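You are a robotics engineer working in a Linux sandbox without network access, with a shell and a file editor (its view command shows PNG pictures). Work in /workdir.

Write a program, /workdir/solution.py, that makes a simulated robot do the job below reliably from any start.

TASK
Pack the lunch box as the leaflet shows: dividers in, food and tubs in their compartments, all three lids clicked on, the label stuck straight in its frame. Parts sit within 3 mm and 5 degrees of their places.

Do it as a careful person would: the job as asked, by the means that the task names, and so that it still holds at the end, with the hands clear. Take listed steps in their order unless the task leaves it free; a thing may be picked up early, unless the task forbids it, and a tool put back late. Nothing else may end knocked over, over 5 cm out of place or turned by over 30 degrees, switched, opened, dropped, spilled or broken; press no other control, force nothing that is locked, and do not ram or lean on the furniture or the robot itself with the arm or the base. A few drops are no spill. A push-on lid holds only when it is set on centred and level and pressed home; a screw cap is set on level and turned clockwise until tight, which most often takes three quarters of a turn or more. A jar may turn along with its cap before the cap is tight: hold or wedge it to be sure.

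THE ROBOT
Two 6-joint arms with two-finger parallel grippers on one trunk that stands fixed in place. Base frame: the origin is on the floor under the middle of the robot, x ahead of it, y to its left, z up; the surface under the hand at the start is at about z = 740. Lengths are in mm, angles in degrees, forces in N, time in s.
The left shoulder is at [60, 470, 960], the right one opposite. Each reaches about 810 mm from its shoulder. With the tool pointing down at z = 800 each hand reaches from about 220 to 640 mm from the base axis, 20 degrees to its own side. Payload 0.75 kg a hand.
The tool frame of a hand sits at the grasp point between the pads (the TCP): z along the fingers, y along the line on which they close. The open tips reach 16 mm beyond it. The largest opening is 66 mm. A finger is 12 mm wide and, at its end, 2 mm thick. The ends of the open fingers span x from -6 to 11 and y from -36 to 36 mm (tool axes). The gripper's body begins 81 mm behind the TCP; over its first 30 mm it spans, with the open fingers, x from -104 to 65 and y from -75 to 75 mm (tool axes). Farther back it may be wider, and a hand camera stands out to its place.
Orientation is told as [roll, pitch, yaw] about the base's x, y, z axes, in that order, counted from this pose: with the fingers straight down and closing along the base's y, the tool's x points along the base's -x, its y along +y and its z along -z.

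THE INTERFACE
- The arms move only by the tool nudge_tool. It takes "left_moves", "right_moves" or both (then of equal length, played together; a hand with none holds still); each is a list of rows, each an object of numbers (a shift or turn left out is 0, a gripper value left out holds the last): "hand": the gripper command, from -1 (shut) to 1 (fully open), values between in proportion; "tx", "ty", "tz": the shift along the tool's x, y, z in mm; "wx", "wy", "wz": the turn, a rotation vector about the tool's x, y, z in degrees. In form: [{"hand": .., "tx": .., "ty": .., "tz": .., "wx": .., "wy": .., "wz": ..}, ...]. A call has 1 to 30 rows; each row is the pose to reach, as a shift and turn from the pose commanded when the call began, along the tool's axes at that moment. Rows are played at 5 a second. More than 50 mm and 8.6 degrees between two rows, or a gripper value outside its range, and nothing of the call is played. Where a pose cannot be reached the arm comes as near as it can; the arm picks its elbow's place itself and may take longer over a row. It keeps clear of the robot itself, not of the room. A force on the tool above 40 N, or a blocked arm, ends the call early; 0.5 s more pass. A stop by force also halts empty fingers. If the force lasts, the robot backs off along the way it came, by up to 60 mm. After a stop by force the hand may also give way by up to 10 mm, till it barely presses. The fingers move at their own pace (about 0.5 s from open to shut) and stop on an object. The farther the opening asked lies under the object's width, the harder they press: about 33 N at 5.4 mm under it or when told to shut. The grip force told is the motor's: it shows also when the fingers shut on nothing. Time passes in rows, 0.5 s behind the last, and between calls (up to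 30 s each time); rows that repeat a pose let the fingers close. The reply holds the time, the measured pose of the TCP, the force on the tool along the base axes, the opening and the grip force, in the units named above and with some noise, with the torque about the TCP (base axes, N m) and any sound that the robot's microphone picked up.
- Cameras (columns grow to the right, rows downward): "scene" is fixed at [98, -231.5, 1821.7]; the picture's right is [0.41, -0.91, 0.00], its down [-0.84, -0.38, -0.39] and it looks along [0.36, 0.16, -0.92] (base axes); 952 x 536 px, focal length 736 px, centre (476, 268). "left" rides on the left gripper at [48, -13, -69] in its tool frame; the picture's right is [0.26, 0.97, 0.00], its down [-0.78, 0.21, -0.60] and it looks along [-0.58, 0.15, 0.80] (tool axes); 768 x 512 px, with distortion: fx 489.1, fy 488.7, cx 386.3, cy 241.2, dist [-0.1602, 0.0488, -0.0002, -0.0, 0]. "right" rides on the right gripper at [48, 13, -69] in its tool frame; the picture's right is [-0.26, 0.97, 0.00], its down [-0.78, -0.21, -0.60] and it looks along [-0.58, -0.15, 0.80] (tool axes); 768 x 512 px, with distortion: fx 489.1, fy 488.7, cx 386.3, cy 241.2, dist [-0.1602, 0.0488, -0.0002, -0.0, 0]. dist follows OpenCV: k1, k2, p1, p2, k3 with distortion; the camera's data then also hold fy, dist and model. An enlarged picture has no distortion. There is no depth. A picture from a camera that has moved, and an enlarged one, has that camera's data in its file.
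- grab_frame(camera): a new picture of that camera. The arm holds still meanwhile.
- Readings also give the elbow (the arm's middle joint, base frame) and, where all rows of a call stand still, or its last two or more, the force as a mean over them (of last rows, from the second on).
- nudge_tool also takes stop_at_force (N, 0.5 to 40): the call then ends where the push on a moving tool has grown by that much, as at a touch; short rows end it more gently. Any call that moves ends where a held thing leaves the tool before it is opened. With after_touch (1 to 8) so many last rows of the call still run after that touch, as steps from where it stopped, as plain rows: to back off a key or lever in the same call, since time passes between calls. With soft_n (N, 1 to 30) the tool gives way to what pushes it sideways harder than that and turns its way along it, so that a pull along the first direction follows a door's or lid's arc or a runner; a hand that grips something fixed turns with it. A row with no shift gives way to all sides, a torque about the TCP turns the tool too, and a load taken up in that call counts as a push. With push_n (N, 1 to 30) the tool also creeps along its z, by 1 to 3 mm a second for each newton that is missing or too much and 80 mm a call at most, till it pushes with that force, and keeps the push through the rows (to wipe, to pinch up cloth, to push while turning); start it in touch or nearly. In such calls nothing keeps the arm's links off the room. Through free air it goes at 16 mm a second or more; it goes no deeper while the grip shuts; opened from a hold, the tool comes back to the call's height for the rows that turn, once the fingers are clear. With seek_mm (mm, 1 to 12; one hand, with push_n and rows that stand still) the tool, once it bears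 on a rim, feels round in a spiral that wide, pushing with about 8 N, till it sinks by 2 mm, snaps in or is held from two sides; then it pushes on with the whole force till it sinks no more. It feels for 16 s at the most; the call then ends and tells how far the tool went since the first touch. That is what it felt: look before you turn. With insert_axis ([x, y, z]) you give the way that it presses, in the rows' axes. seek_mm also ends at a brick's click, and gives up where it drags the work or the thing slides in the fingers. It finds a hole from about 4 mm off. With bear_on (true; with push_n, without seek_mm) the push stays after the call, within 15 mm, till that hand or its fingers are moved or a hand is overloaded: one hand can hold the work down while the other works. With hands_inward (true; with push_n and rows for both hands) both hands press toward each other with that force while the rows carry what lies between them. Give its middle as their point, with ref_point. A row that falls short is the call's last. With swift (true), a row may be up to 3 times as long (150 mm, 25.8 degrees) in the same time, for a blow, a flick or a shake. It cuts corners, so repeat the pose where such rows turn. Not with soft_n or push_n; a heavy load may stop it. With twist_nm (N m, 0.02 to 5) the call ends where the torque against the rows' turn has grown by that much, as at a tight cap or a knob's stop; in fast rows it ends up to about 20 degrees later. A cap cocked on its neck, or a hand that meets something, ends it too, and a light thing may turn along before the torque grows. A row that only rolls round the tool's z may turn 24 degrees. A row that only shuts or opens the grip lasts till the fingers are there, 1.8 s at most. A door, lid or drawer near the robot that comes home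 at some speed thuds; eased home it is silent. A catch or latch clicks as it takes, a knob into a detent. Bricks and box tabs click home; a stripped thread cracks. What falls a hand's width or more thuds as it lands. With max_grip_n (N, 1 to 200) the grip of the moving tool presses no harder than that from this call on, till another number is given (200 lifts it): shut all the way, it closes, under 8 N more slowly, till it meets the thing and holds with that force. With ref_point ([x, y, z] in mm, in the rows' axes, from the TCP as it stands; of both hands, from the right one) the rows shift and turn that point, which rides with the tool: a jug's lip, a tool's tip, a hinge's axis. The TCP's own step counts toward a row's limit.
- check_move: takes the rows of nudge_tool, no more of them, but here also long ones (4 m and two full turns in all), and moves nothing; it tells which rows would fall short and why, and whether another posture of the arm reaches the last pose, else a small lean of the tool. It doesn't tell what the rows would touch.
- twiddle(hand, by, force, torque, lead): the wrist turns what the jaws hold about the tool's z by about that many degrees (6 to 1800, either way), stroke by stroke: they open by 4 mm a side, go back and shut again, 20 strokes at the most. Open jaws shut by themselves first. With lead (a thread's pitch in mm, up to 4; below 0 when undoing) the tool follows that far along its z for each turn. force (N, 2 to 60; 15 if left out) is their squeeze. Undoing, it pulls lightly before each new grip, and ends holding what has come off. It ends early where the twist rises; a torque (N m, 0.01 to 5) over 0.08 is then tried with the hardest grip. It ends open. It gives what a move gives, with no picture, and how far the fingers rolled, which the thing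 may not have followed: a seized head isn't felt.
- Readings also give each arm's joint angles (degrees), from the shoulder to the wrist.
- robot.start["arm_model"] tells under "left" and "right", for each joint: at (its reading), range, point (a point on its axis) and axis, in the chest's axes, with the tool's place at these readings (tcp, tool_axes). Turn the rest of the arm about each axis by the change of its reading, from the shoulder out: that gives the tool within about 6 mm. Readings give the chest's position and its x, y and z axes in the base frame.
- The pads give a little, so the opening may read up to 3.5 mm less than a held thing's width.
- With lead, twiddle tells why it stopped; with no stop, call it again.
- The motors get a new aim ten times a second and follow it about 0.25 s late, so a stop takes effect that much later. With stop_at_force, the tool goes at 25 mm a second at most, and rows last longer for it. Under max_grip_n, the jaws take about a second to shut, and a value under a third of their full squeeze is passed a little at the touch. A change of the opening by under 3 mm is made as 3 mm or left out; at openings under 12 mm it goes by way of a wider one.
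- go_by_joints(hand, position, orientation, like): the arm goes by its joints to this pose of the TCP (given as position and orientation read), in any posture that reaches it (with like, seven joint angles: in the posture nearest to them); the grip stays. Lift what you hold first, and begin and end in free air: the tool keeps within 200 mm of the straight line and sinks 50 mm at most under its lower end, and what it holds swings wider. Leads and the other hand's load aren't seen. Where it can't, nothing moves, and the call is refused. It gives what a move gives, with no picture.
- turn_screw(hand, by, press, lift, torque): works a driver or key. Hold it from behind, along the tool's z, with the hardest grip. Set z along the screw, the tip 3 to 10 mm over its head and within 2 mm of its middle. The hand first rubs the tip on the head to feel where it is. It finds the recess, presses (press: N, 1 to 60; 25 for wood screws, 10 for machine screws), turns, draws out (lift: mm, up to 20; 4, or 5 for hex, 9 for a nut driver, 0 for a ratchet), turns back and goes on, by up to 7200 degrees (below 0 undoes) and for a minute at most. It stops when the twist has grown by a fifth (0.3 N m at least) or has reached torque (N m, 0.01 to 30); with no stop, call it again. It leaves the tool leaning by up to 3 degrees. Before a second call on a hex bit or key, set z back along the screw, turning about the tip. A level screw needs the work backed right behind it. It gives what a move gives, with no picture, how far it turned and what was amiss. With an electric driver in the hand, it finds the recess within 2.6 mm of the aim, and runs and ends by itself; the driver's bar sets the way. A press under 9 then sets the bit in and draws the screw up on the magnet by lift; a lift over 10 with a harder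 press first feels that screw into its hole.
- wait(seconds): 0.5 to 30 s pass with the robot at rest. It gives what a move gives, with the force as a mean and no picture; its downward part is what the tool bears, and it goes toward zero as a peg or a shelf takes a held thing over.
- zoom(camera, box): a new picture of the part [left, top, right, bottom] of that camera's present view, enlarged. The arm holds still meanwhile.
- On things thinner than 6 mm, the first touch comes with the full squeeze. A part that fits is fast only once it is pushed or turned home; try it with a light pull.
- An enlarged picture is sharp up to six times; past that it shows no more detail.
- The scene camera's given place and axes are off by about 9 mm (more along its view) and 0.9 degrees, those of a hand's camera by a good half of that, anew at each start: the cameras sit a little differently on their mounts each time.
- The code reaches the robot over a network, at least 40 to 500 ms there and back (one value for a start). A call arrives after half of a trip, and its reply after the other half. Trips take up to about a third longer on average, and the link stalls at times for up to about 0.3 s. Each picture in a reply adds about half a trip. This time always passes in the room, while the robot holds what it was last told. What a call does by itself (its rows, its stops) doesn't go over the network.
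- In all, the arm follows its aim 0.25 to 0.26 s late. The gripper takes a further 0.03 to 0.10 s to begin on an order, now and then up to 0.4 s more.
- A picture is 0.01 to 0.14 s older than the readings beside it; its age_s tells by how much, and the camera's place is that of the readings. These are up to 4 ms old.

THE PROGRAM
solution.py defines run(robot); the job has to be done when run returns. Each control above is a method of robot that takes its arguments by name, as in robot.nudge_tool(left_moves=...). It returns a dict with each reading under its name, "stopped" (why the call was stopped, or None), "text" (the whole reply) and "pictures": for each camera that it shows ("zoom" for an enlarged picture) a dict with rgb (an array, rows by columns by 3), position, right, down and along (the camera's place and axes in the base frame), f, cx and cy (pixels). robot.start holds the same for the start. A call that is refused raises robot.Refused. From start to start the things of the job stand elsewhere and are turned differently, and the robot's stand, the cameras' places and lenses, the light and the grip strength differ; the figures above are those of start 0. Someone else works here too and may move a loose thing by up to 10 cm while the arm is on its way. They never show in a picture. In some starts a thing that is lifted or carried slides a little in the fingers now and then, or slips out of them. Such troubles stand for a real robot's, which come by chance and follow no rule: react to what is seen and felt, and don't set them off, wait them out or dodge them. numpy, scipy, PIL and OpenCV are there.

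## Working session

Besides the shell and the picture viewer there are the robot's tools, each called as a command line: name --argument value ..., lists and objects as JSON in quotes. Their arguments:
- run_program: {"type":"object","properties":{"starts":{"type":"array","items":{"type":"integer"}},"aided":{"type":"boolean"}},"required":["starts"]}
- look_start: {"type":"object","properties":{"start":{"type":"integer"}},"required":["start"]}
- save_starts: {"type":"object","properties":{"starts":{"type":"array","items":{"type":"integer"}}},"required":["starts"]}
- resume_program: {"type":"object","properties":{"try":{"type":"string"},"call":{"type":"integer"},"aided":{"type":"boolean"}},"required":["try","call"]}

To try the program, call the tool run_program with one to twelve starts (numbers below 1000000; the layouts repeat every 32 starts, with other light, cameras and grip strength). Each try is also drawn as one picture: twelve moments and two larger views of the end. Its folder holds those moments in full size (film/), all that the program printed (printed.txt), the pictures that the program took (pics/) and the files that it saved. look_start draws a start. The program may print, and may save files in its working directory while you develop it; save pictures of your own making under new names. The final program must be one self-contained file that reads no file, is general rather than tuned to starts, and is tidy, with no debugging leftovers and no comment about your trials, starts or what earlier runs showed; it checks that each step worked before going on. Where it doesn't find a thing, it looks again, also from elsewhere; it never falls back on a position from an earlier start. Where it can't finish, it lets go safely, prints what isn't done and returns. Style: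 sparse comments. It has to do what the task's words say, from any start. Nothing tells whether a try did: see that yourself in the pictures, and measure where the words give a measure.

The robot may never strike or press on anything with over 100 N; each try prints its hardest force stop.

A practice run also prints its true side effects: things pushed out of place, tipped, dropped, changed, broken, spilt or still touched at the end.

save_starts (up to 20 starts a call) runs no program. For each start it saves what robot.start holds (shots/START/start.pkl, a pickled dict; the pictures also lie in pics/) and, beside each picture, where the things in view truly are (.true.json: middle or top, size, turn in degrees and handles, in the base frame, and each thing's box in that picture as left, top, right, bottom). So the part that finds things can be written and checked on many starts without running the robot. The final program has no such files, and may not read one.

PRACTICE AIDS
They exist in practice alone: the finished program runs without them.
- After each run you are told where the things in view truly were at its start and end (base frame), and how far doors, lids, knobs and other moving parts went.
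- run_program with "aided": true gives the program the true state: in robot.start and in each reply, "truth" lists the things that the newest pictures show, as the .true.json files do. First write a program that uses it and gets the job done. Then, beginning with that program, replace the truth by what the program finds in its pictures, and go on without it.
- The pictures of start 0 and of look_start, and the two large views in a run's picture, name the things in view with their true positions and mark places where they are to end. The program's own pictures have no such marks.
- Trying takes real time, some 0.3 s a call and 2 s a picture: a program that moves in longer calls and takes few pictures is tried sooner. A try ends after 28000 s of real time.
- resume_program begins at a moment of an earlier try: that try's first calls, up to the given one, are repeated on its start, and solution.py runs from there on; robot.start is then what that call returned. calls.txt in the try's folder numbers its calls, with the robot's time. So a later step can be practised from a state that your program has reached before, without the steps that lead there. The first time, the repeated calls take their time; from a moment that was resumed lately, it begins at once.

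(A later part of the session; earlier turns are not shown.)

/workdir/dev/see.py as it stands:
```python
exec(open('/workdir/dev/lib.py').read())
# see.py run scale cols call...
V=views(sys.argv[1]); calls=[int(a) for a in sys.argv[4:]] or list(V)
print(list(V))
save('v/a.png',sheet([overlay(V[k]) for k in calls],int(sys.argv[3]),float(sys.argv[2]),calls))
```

```bash
cd /workdir && python3 dev/see.py 059_start100 0.6 3 75 85 111 123 132 141 >/dev/null; grep -n "READY\|ASIDE\|covering\|self.scene(\|track_box\|box_view" src/*.py | cut -c1-150
```

```text
src/20_arm.py:12:READY = np.array([-15.0, -25.0, 113.0, 0.0, 92.0, 0.0])
src/20_arm.py:13:ASIDE = READY - [40, 0, 0, 0, 0, 0]
src/60_cell.py:95:    def park(self, arm, posture=READY):
src/60_cell.py:115:    def covering(self, arm, q):
src/60_cell.py:167:        close = self.scene(box.p, 160).ridges(5, box.p, 0.15)
src/60_cell.py:176:            self.park(arm, ASIDE)
src/60_cell.py:178:            box = find_box(self.scene())
src/60_cell.py:187:                self.park(arm, ASIDE)
src/60_cell.py:232:    def box_view(self):
src/60_cell.py:233:        return self.scene(self.box.pose.p, 105 + 35 * np.abs(self.box.pose.R[:2, 0]))
src/60_cell.py:235:    def track_box(self):
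src/60_cell.py:238:            view = self.box_view()
src/60_cell.py:242:                self.park(arm, ASIDE)
src/60_cell.py:243:            self.resight_box(self.scene(self.box.pose.p, 260), 130, 50)
src/60_cell.py:287:        for posture in (ASIDE, READY):
src/60_cell.py:291:                yield self.scene(centre, half + thing.kind.half[0]), centre, half
src/60_cell.py:306:        view = self.scene(centre, 130)
src/60_cell.py:318:            view = self.scene(centre, half + 25)
src/70_job.py:164:        views = [self.box_view()]
src/70_job.py:167:            self.track_box()
src/70_job.py:172:            views = [self.box_view()]
src/70_job.py:239:            seen = self.resight_box(self.box_view(), 12, 4)
src/70_job.py:296:        view = self.scene(centre, half)
src/70_job.py:342:                                       (lambda arm, q: 10 * self.covering(arm, q)) if kind is BIG_LID else None)
src/70_job.py:387:            view = self.scene(thing.pose.p, 30)
src/70_job.py:446:        view = self.track_box()
src/80_lids.py:88:        view = self.track_box() if lid.kind is TUB_LID else self.scene(lid.pose.p, 140)
src/80_lids.py:281:                self.track_box()
src/80_lids.py:282:                peeled = peeled and not self.resight(self.scene(label.pose.p, 90), label, 8, 4)
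src/80_lids.py:297:        view = self.track_box()Traceback (most recent call last):
  File "/workdir/dev/see.py", line 5, in <module>
    save('v/a.png',sheet([overlay(V[k]) for k in calls],int(sys.argv[3]),float(sys.argv[2]),calls))
                                  ~^^^
  File "<string>", line 65, in __getitem__
KeyError: 75
```

View /workdir/v/a.png

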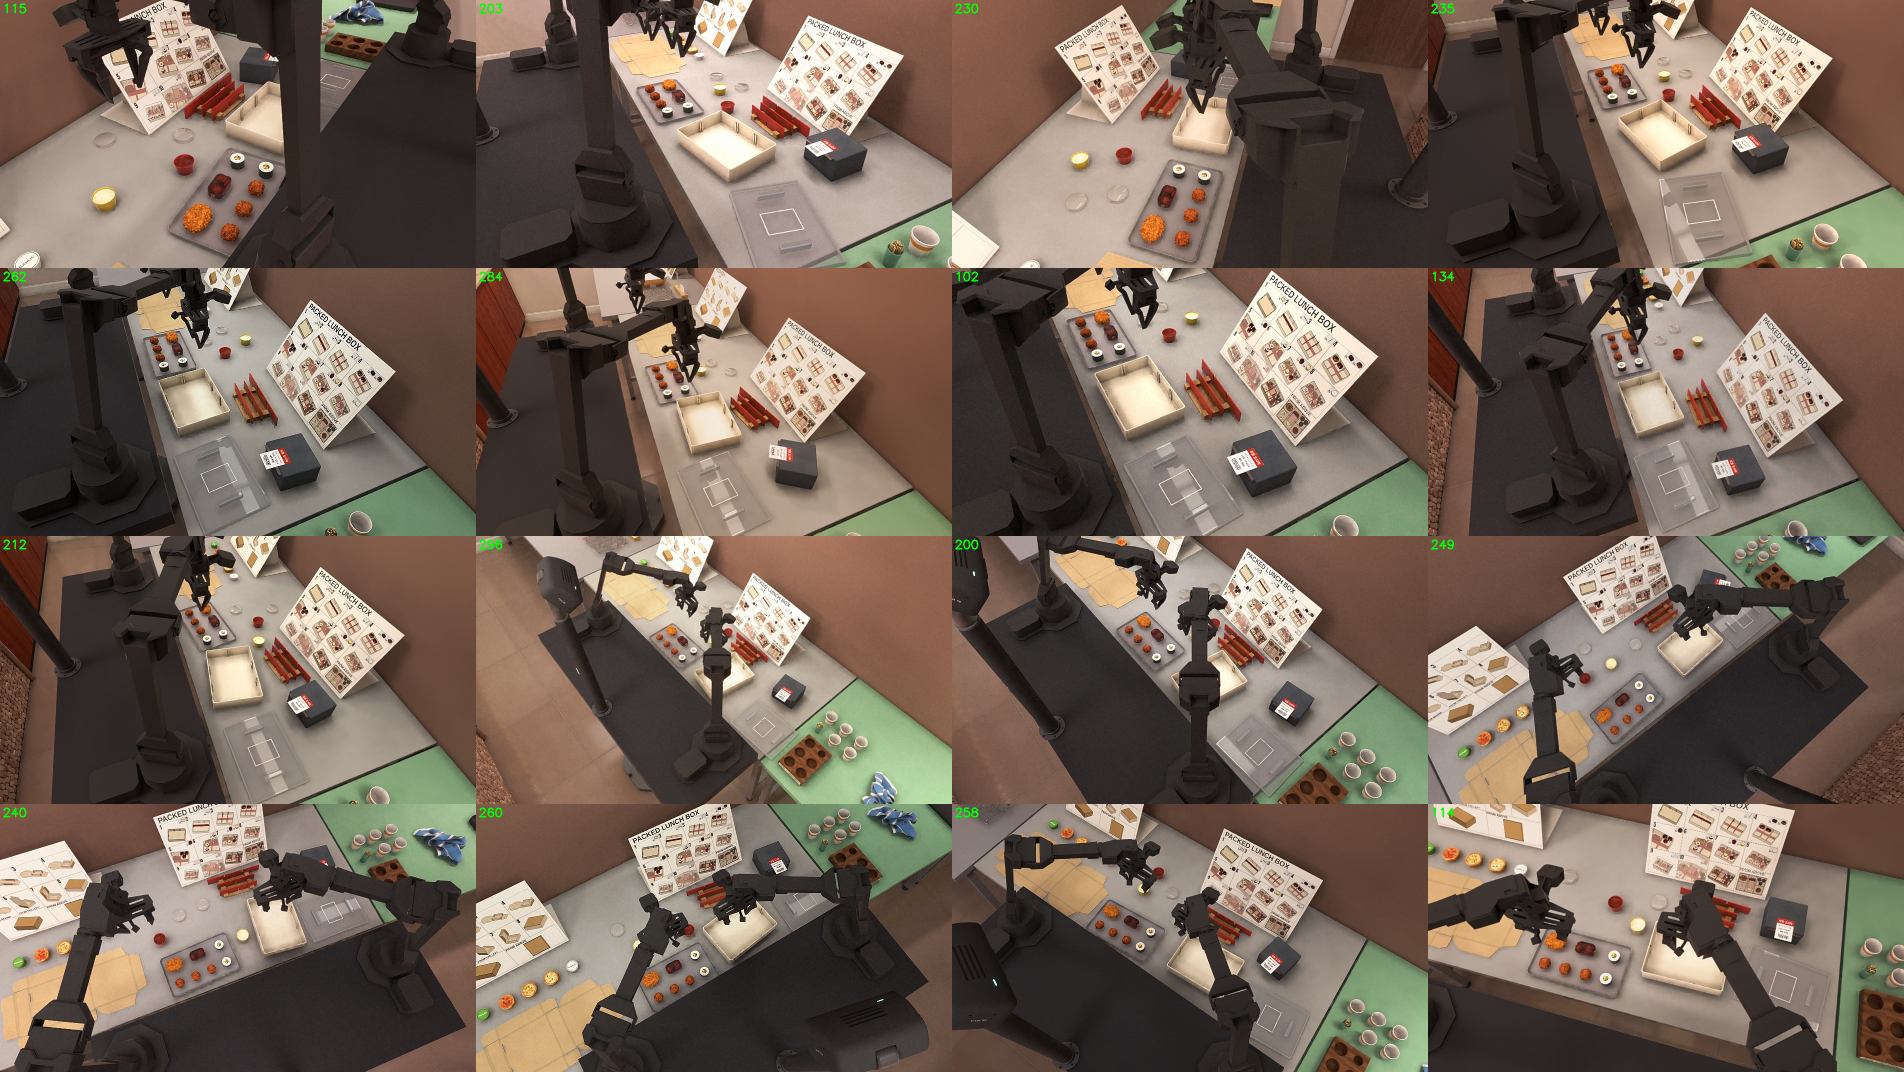

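```bash
cd /workdir && ls && wc -l src/*.py && cat src/60_cell.py
```

```text
__pycache__
dev
pics
runs
shots
solution.py
src
src_038
src_042
src_043
src_045
src_050
src_054
src_060
start0
t_cam.py
t_col.py
t_exp.py
t_fb.py
t_fb2.py
t_fing.py
t_fing2.py
t_fing3.py
t_fing4.py
t_fr.py
t_fr2.py
t_fr3.py
t_l40.py
t_l79.py
t_park.py
t_rad.py
t_rad2.py
t_rad3.py
t_sil.py
v
   302 src/10_core.py
   268 src/20_arm.py
   235 src/30_calib.py
   345 src/40_things.py
   192 src/50_plan.py
   350 src/60_cell.py
   491 src/70_job.py
   348 src/80_lids.py
  2531 total


# ---------------------------------------------------------------- seeing and moving

# Where to look first: the middle and half size of a part of the table, counted from the box.
ZONES = [((235, 0), (115, 250), (LONG, SHORT)), ((-40, 365), (150, 195), (CROQUETTE, RIB, BITE, ROLL)),
         ((195, 210), (225, 135), (SAUCE, RADISH, TUB_LID)), ((215, 445), (205, 125), (SAUCE, RADISH, TUB_LID)),
         ((85, -295), (200, 120), (LABEL, BIG_LID))]
CARRY = TABLE + 64
FLOORS = {LONG: 6.0, SHORT: 6.0, CROQUETTE: FLOOR, RIB: FLOOR, BITE: FLOOR, ROLL: FLOOR, LABEL: 75.5}


class Cell:
    """The robot with its calibrated cameras, and what it knows of the things."""

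    def __init__(self, robot, things):
        self.robot, self.things = robot, things
        self.right, self.left = self.arms = [Arm(robot, "right"), Arm(robot, "left")]
        self.scene_pose = told_pose(robot.start["pictures"]["scene"])
        self.scene_white = np.ones(3)
        self.wide = self.home = self.tray = None
        self.box = Thing(LUNCH_BOX)
        self.fixtures, self.leaflet = [], []

    def of_kind(self, *kinds):
        return [thing for thing in self.things if thing.kind in kinds]

    def solids(self, *without):
        solids = self.fixtures + [PLATFORM]
        if self.box.kind is CLOSED_BOX:
            solids += [solid_of(CLOSED_BOX, self.box.pose)]
            solids += [Solid(self.box.pose * Pose([x, 0, CLOSED_BOX.height]), 7, 38, 16) for x in HANDLES]
        elif self.box.pose:
            solids += walls(self.box.pose, *BOX, 3)
        if self.tray:
            solids += walls(self.tray, *TRAY, 5)
        return solids + [solid_of(thing.kind, thing.pose) for thing in self.things if thing.pose and thing not in without]

    def route(self, arm, start, end, points, load):
        """A way by the joints that keeps these points of the tool clear of everything."""
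        solids = self.solids(load) + [Solid(standing(0, 0, 0), 2000, 2000, TABLE)]
        if self.box.pose:
            solids.append(solid_of(LUNCH_BOX, self.box.pose))
        needed = clearance([arm.forward(start), arm.forward(end)], points, solids, 22.0).min() - 2
        for lift in (0, 1.5, 3, 5, 8, 12, 18, 26):
            path = arm.arc(start, end, lift)
            between = [(p + q) / 2 for p, q in zip([start] + path, path)]
            if clearance([arm.forward(q) for q in path + between], points, solids).min() >= needed:
                break
        return path

    def aloft(self, arm, q, points, level):
        """The posture above q in which these points of the tool clear a level, drawn in as far as that takes."""
        pose = arm.forward(q)
        rise = level - pose(points)[:, 2].min()
        if rise < 3:
            return q
        inward = unit((arm.shoulder - pose.p) * [1, 1, 0])
        for back in range(0, 200, 3):
            high = arm.joints(pose.up(rise).shifted(inward * back), q, 2, 1)
            if high is not None:
                return high
        raise Failed("the %s hand can't rise" % arm.side)

    def upright(self, arm, start, via, end):
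        """A straight way between two postures, by way of a third if that lies off it."""
        a, b, c = (arm.forward(q) for q in (start, via, end))
        if norm(np.cross(b.p - a.p, unit(c.p - a.p))) < 1:
            return arm.line(c, 95, start)
        return arm.line(b, 95, start) + arm.line(c, 95, via)

    def travel(self, arm, goal, load=None, held=None, gap=None, level=CARRY):
        """Rises, goes by the joints and comes down on a pose or posture; held is the load's pose in tool axes."""
        end = arm.joints(goal, None, 1, 1) if isinstance(goal, Pose) else goal
        if end is None:
            raise OutOfReach(arm)
        points = hand_points(round(max(arm.gap, arm.width, gap or 0)))
        if load:
            points = np.vstack([points, held(surface(load.kind))])
        (clear, first), (ready, last) = ((self.aloft(arm, q, points, CARRY), self.aloft(arm, q, points, level))
                                         for q in (arm.q, end))
        rise, way = self.upright(arm, arm.q, clear, first), self.route(arm, first, last, points, load)
        far = [q for q in way if norm(arm.forward(q).p - arm.forward(last).p) > 110]
        done = True
        # Rows are relative, so a long way ends well off its aim unless its last part starts from new readings.
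        if len(far) > 4 and goal is not end:
            done = arm.track(rise + self.route(arm, first, far[-1], points, load), gap)
            dbg("      way", arm.forward(far[-1]).to(arm.pose))
            rise, way = [], self.route(arm, arm.q, last, points, load)
        descent = self.upright(arm, last, ready, end) if last is not end else []
        if not (done and arm.track(rise + way + descent, gap)) or norm(arm.pose.p - arm.forward(end).p) > 30:
            raise Mishap("the %s hand was stopped on its way" % arm.side)
        dbg("      came", arm.forward(end).to(arm.pose)) if goal is not end else 0

    def park(self, arm, posture=READY):
        arm.offset = arm.calibrated
        for _ in range(3):
            if np.abs(arm.q - posture).max() < 4:
                return
            try:
                self.travel(arm, posture, level=CARRY + 15)
            except Mishap as mishap:
                dbg("   mishap", mishap)
                continue

    def masked(self, view, own=None):
        for arm in self.arms:
            for part in arm_parts(arm, arm.q)[:4 if arm is own else None]:
                view.hide(part, 5 if own else 4 * view.pixels_per_mm(part[0]))
        if not own:
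            dark = cv2.morphologyEx(np.uint8(view.rgb.max(2) < 0.62 * view.brightness), cv2.MORPH_CLOSE, np.ones((11, 11)))
            view.hidden &= cv2.dilate(dark, np.ones((7, 7))) > 0
        return view

    def covering(self, arm, q):
        """The share of the big lid's frame that the arm would hide from the scene camera."""
        frame, covered = self.wide.project(self.box.pose.up(55)(BIG_LID.marks[0, ::12]), self.scene_pose), set()
        for part in arm_parts(arm, q):
            hull = cv2.convexHull(np.float32(self.wide.project(part, self.scene_pose)))
            covered |= {k for k, uv in enumerate(frame) if cv2.pointPolygonTest(hull, tuple(uv), False) > 0}
        return len(covered) / len(frame)

    def scene(self, centre=None, half=None):
        """The scene camera's view, enlarged round a place if one is given."""
        if centre is not None:
            a, b = np.broadcast_to(half, 2)
            uv = self.wide.project(block((-a, a), (-b, b), (0, 60)) + np.r_[centre[:2], TABLE], self.scene_pose)
            uv = np.clip(uv, 0, self.wide.size)
            if np.ptp(uv, axis=0).min() > 20:
                reply = self.robot.zoom(camera="scene", box=[int(v) for v in np.r_[uv.min(0), uv.max(0)]])
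                view = View(reply["pictures"]["zoom"], self.scene_pose, self.scene_white)
                return self.masked(view)
        self.wide = View(self.robot.grab_frame(camera="scene")["pictures"]["scene"], self.scene_pose, self.scene_white)
        return self.masked(self.wide)

    def glance(self, arm):
        picture = arm.picture()
        return self.masked(View(picture, arm.pose * arm.mount, arm.white), arm)

    def trimmed_glance(self, arm, *covers):
        """A glance, after which the arm's offsets suit its present posture by what it sees of the rim and the dividers."""
        view = self.glance(arm)
        blocked, start = view.hidden.copy(), view.pose
        for points in covers:
            view.hide(points, 10)
        red, grey = (cv2.GaussianBlur(image, (0, 0), 1.0) for image in
                     (vividness(view.rgb, 1, view.brightness) / 0.3, view.grey / (0.08 * view.brightness)))
        marks = [(grey, rim_outline(self.box.pose, start.p))]
        for thing in self.things:
            if thing.slotted:
                edges = silhouette(thing.kind.hull, thing.pose.inv()(start.p), 3.0)
                marks.append((red, placed(thing.pose, edges[:, edges[0, :, 2] > 30])))
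            elif thing.box:
                view.hide(thing.pose(thing.kind.hull), 8)
        parts = [(view, image, 0.25, lambda y, outline=outline: placed(start * (arm.forward(arm.q + y) * arm.mount).inv(), outline))
                 for image, outline in marks]
        sigma = np.array([0.12, 0.1, 0.12, 0.25, 0.25, 0.25])
        x, _, hits, in_sight = fit_edges(parts, sigma, (20, 10, 5, 3), slack=2.0)
        dbg("   trim", arm.pose.to(arm.forward(arm.q + x)), hits, in_sight)
        if hits > max(25, 0.25 * in_sight) and norm(x / sigma) < 7:
            arm.offset = arm.offset + x
        view.pose, view.hidden = arm.pose * arm.mount, blocked
        return view

    def scene_on_box(self, box):
        """Where the scene camera is if the box stands as given, or None."""
        close = self.scene(box.p, 160).ridges(5, box.p, 0.15)
        rim, sigma = placed(box, RIM_LINE), [9, 9, 16, 0.5, 0.5, 0.7]
        close.pose = best_shifts(close, close.grey, rim, 48, 3.0)[0]
        pose, _, hits, in_sight = fit_camera(close, close.grey, rim, 0.01, (12, 6, 3, 2, 2), sigma)
        dbg("   scene", self.scene_pose.to(pose), hits, in_sight)
        return pose if hits > 0.8 * max(in_sight, 200) else None

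    def calibrate(self):
        for arm in self.arms:
            self.park(arm, ASIDE)
        for _ in range(4):
            box = find_box(self.scene())
            before = box and self.scene_on_box(box)
            if not before:
                continue
            self.scene_white = table_tint(self.wide, box)
            self.box.put(box)
            calibration, agreed = Calibration(self.arms, box), True
            for arm in self.arms:
                agreed = calibration.run(arm) and agreed
                self.park(arm, ASIDE)
            dbg("calibration", calibration.x, np.linalg.norm(calibration.errors(calibration.x), axis=1), calibration.apply(calibration.x), [a.play for a in self.arms])
            after = self.scene_on_box(box)
            rim = box(RIM[0])
            if agreed and after and np.abs((before.inv()(rim) - after.inv()(rim))[:, :2]).max() < 1.5:
                self.box.put(calibration.box)
                self.home = calibration.box.p
                self.scene_pose = calibration.box * box.inv() * after
                return
        raise Failed("the cameras couldn't be calibrated on the box")

    def taken(self, kind, pose, by):
        """Whether another thing is known to stand there."""
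        others = [thing for thing in self.things
                  if thing.pose and thing is not by and not thing.slotted and abs(thing.pose.p[2] - pose.p[2]) < 15]
        return any(Solid(thing.pose, *thing.kind.half, 100, thing.kind.corner).distance(pose.p + 20 * UP)
                   < max(10, kind.half[1] / 3) for thing in others)

    def sight(self, view, thing, candidates):
        """The first of a search's candidates that is free and fits the thing's outline, or None."""
        for score, pose in candidates[:8]:
            pose = score > 0.22 and not self.taken(thing.look, pose, thing) and thing.look.traced(view, pose)
            if pose:
                return pose
        return None

    def resight(self, view, thing, reach, turn):
        """Corrects the pose of a thing that stands about where it did. Returns whether it is seen."""
        pose = self.sight(view, thing, search(view, thing.look, thing.pose.p, reach, thing.pose.p[2], thing.pose.yaw, turn, True))
        if pose:
            thing.put(Pose(pose.p, thing.pose.R) if thing.kind.round or not turn else pose, thing.box)
        return bool(pose)

    def resight_box(self, view, reach, turn, enough=0.78):
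        """The same for the box, which is known by thin bright lines and more likely than not stands where it did."""
        kind, before = self.box.kind, self.box.pose
        view = view.ridges(5, before.p, 0.15 * (kind is LUNCH_BOX))
        guesses = [before] + [pose for _, pose in search(view, kind, before.p, reach, TABLE, before.yaw, turn)[:3]]
        fits = [fit_pose(kind, guess, [view], reach=2.5) for guess in guesses]
        pose, fitting, visible = max(fits, key=lambda fit: fit[1] * (fit[2] > 0.2) - norm(fit[0].p - before.p) / (20 * reach))
        dbg("      sight box", pose.p, "%.1f score 1 fit %.2f vis %.2f" % (pose.yaw, fitting, visible), truth_of("cream"))
        if fitting > 0.78 and visible > 0.2:
            self.box.put(standing(*pose.p[:2], TABLE, pose.yaw))
        return fitting > enough and visible > 0.2

    def box_view(self):
        return self.scene(self.box.pose.p, 105 + 35 * np.abs(self.box.pose.R[:2, 0]))

    def track_box(self):
        """A close view of the box; finds it anew if it has been moved."""
        for attempt in range(4):
            view = self.box_view()
            if self.resight_box(view, 12, 4):
                return view
            for arm in self.arms * (attempt == 1):
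                self.park(arm, ASIDE)
            self.resight_box(self.scene(self.box.pose.p, 260), 130, 50)
        raise Failed("the box isn't to be found")

    def floor_at(self, p):
        for pose, half in ((self.box.pose, BOX), (self.tray, TRAY)):
            if pose and (np.abs(pose.inv()(p))[:2] < half[:2]).all():
                return TABLE + FLOOR
        return TABLE

    def seek(self, view, thing, centre, half):
        """Looks for a lost thing in a view. Returns whether it is found."""
        kind, yaw = thing.kind, thing.last.yaw if thing.last else -90
        floor = TABLE + FLOORS.get(kind, 0.0) * (kind in (LONG, SHORT, LABEL))
        if kind is BIG_LID and norm(centre[:2] - self.box.pose.p[:2]) < 130:
            floor = TABLE + BOX[2] - 2.5
        pose = self.sight(view, thing, search(view, kind, centre, half, floor, yaw))
        if not pose:
            return False
        sight = pose(UP * kind.level) - view.pose.p
        pose = pose.shifted(sight * (max(floor, self.floor_at(pose.p)) - floor) / sight[2])
        inside = (np.abs(self.box.pose.inv()(pose.p))[:2] < BOX[:2]).all()
        thing.put(pose, self.box if inside else None)
        return True

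    def overlook(self, centre):
        """A hand camera's view of a place from well above, or None."""
        target, points = np.r_[centre[:2], TABLE], hand_points(OPENING)
        for pitch, arm in itertools.product((15, 0, -15), sorted(self.arms, key=lambda arm: norm(arm.shoulder - target))):
            R = rz(bearing(target - arm.shoulder)) @ ry(pitch) @ DOWNWARD
            tool = Pose(target - R @ arm.mount(340 * unit([0, -0.2, 1])), R)
            if reach_cost(arm, tool, 0) and clearance([tool], points, self.solids() + self.leaflet)[0] > 25:
                try:
                    self.travel(arm, tool, gap=OPENING)
                    return self.glance(arm)
                except Mishap:
                    return None
                finally:
                    self.park(arm)
        return None

    def lookouts(self, thing):
        """Views of where a thing was last seen and of where its kind is laid out, each with its rectangle of the table."""
        areas = [(thing.last.p[:2], np.array([130, 130]))] if thing.last else []
        areas += [(self.home[:2] + shift, np.add(half, 60)) for shift, half, kinds in ZONES if thing.kind in kinds]
        for posture in (ASIDE, READY):
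            for arm in self.arms:
                self.park(arm, posture)
            for centre, half in areas:
                yield self.scene(centre, half + thing.kind.half[0]), centre, half
        for centre, half in areas:
            for corner in itertools.product((-0.45, 0.45), repeat=2):
                yield self.overlook(centre + half * corner), centre + half * corner, 0.7 * half

    def find(self, thing):
        found = any(view and self.seek(view, thing, centre, half) for view, centre, half in self.lookouts(thing))
        for arm in self.arms:
            self.park(arm)
        if not found:
            raise Failed("the %s isn't to be found" % thing.kind.name)

    def update(self, thing):
        """Makes sure of where a loose thing and its neighbours stand."""
        centre = thing.pose.p
        view = self.scene(centre, 130)
        for other in self.things:
            if other.pose and not other.box and norm((other.pose.p - centre)[:2]) < 110:
                if other.shown(view) > 0.9 and not self.resight(view, other, 6, 4):
                    other.lose()
        for other in self.things:
            if not other.pose:
                self.find(other)

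    def survey(self):
        for shift, half, kinds in ZONES:
            centre, half = self.home[:2] + shift, np.array(half, float)
            view = self.scene(centre, half + 25)
            for kind in kinds:
                missing = [thing for thing in self.of_kind(kind) if not thing.pose]
                candidates = missing and search(view, kind, centre, half, TABLE + FLOORS.get(kind, 0.0), -90,
                                                30 if isinstance(kind, Divider) else 90)
                for thing in missing:
                    thing.put(self.sight(view, thing, candidates))
        self.furnish()

    def furnish(self):
        """Places the tray, the rack, the leaflet and the dispenser by the things that they hold."""
        food = [thing.pose.p[:2] for thing in self.of_kind(CROQUETTE, RIB, BITE, ROLL) if thing.pose]
        if len(food) > 4:
            centre, size, angle = cv2.minAreaRect(np.float32(food))
            self.tray = standing(*centre, TABLE, angle + 90 * (size[0] < size[1]))
        dividers = [thing.pose for thing in self.of_kind(LONG, SHORT) if thing.pose]
        if dividers:
            middle = np.mean([pose.p for pose in dividers], 0)
            self.fixtures.append(Solid(standing(*middle[:2], TABLE, dividers[0].yaw), 72, 50, 17))
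            back = max(pose.p[0] for pose in dividers) + 60
            self.leaflet = [Solid(Pose([back, middle[1], TABLE], ry(15)) * Pose([50, 0, 0]), 50, 270, 320)]
        label = self.of_kind(LABEL)[0]
        if label.pose:
            if label.pose.R[0, 1] < 0:
                label.put(label.pose * Pose(R=rz(180)))
            self.fixtures.append(Solid(label.pose * Pose([0, 53, TABLE - label.pose.p[2]]), 59, 55, 75))


def surface(kind):
    """Points on a thing's surface."""
    if len(kind.hull) > 8:
        return kind.hull[::2]
    return block(*(np.linspace(-h, h, int(h / 8) + 2) for h in kind.half), (0, kind.height))
```

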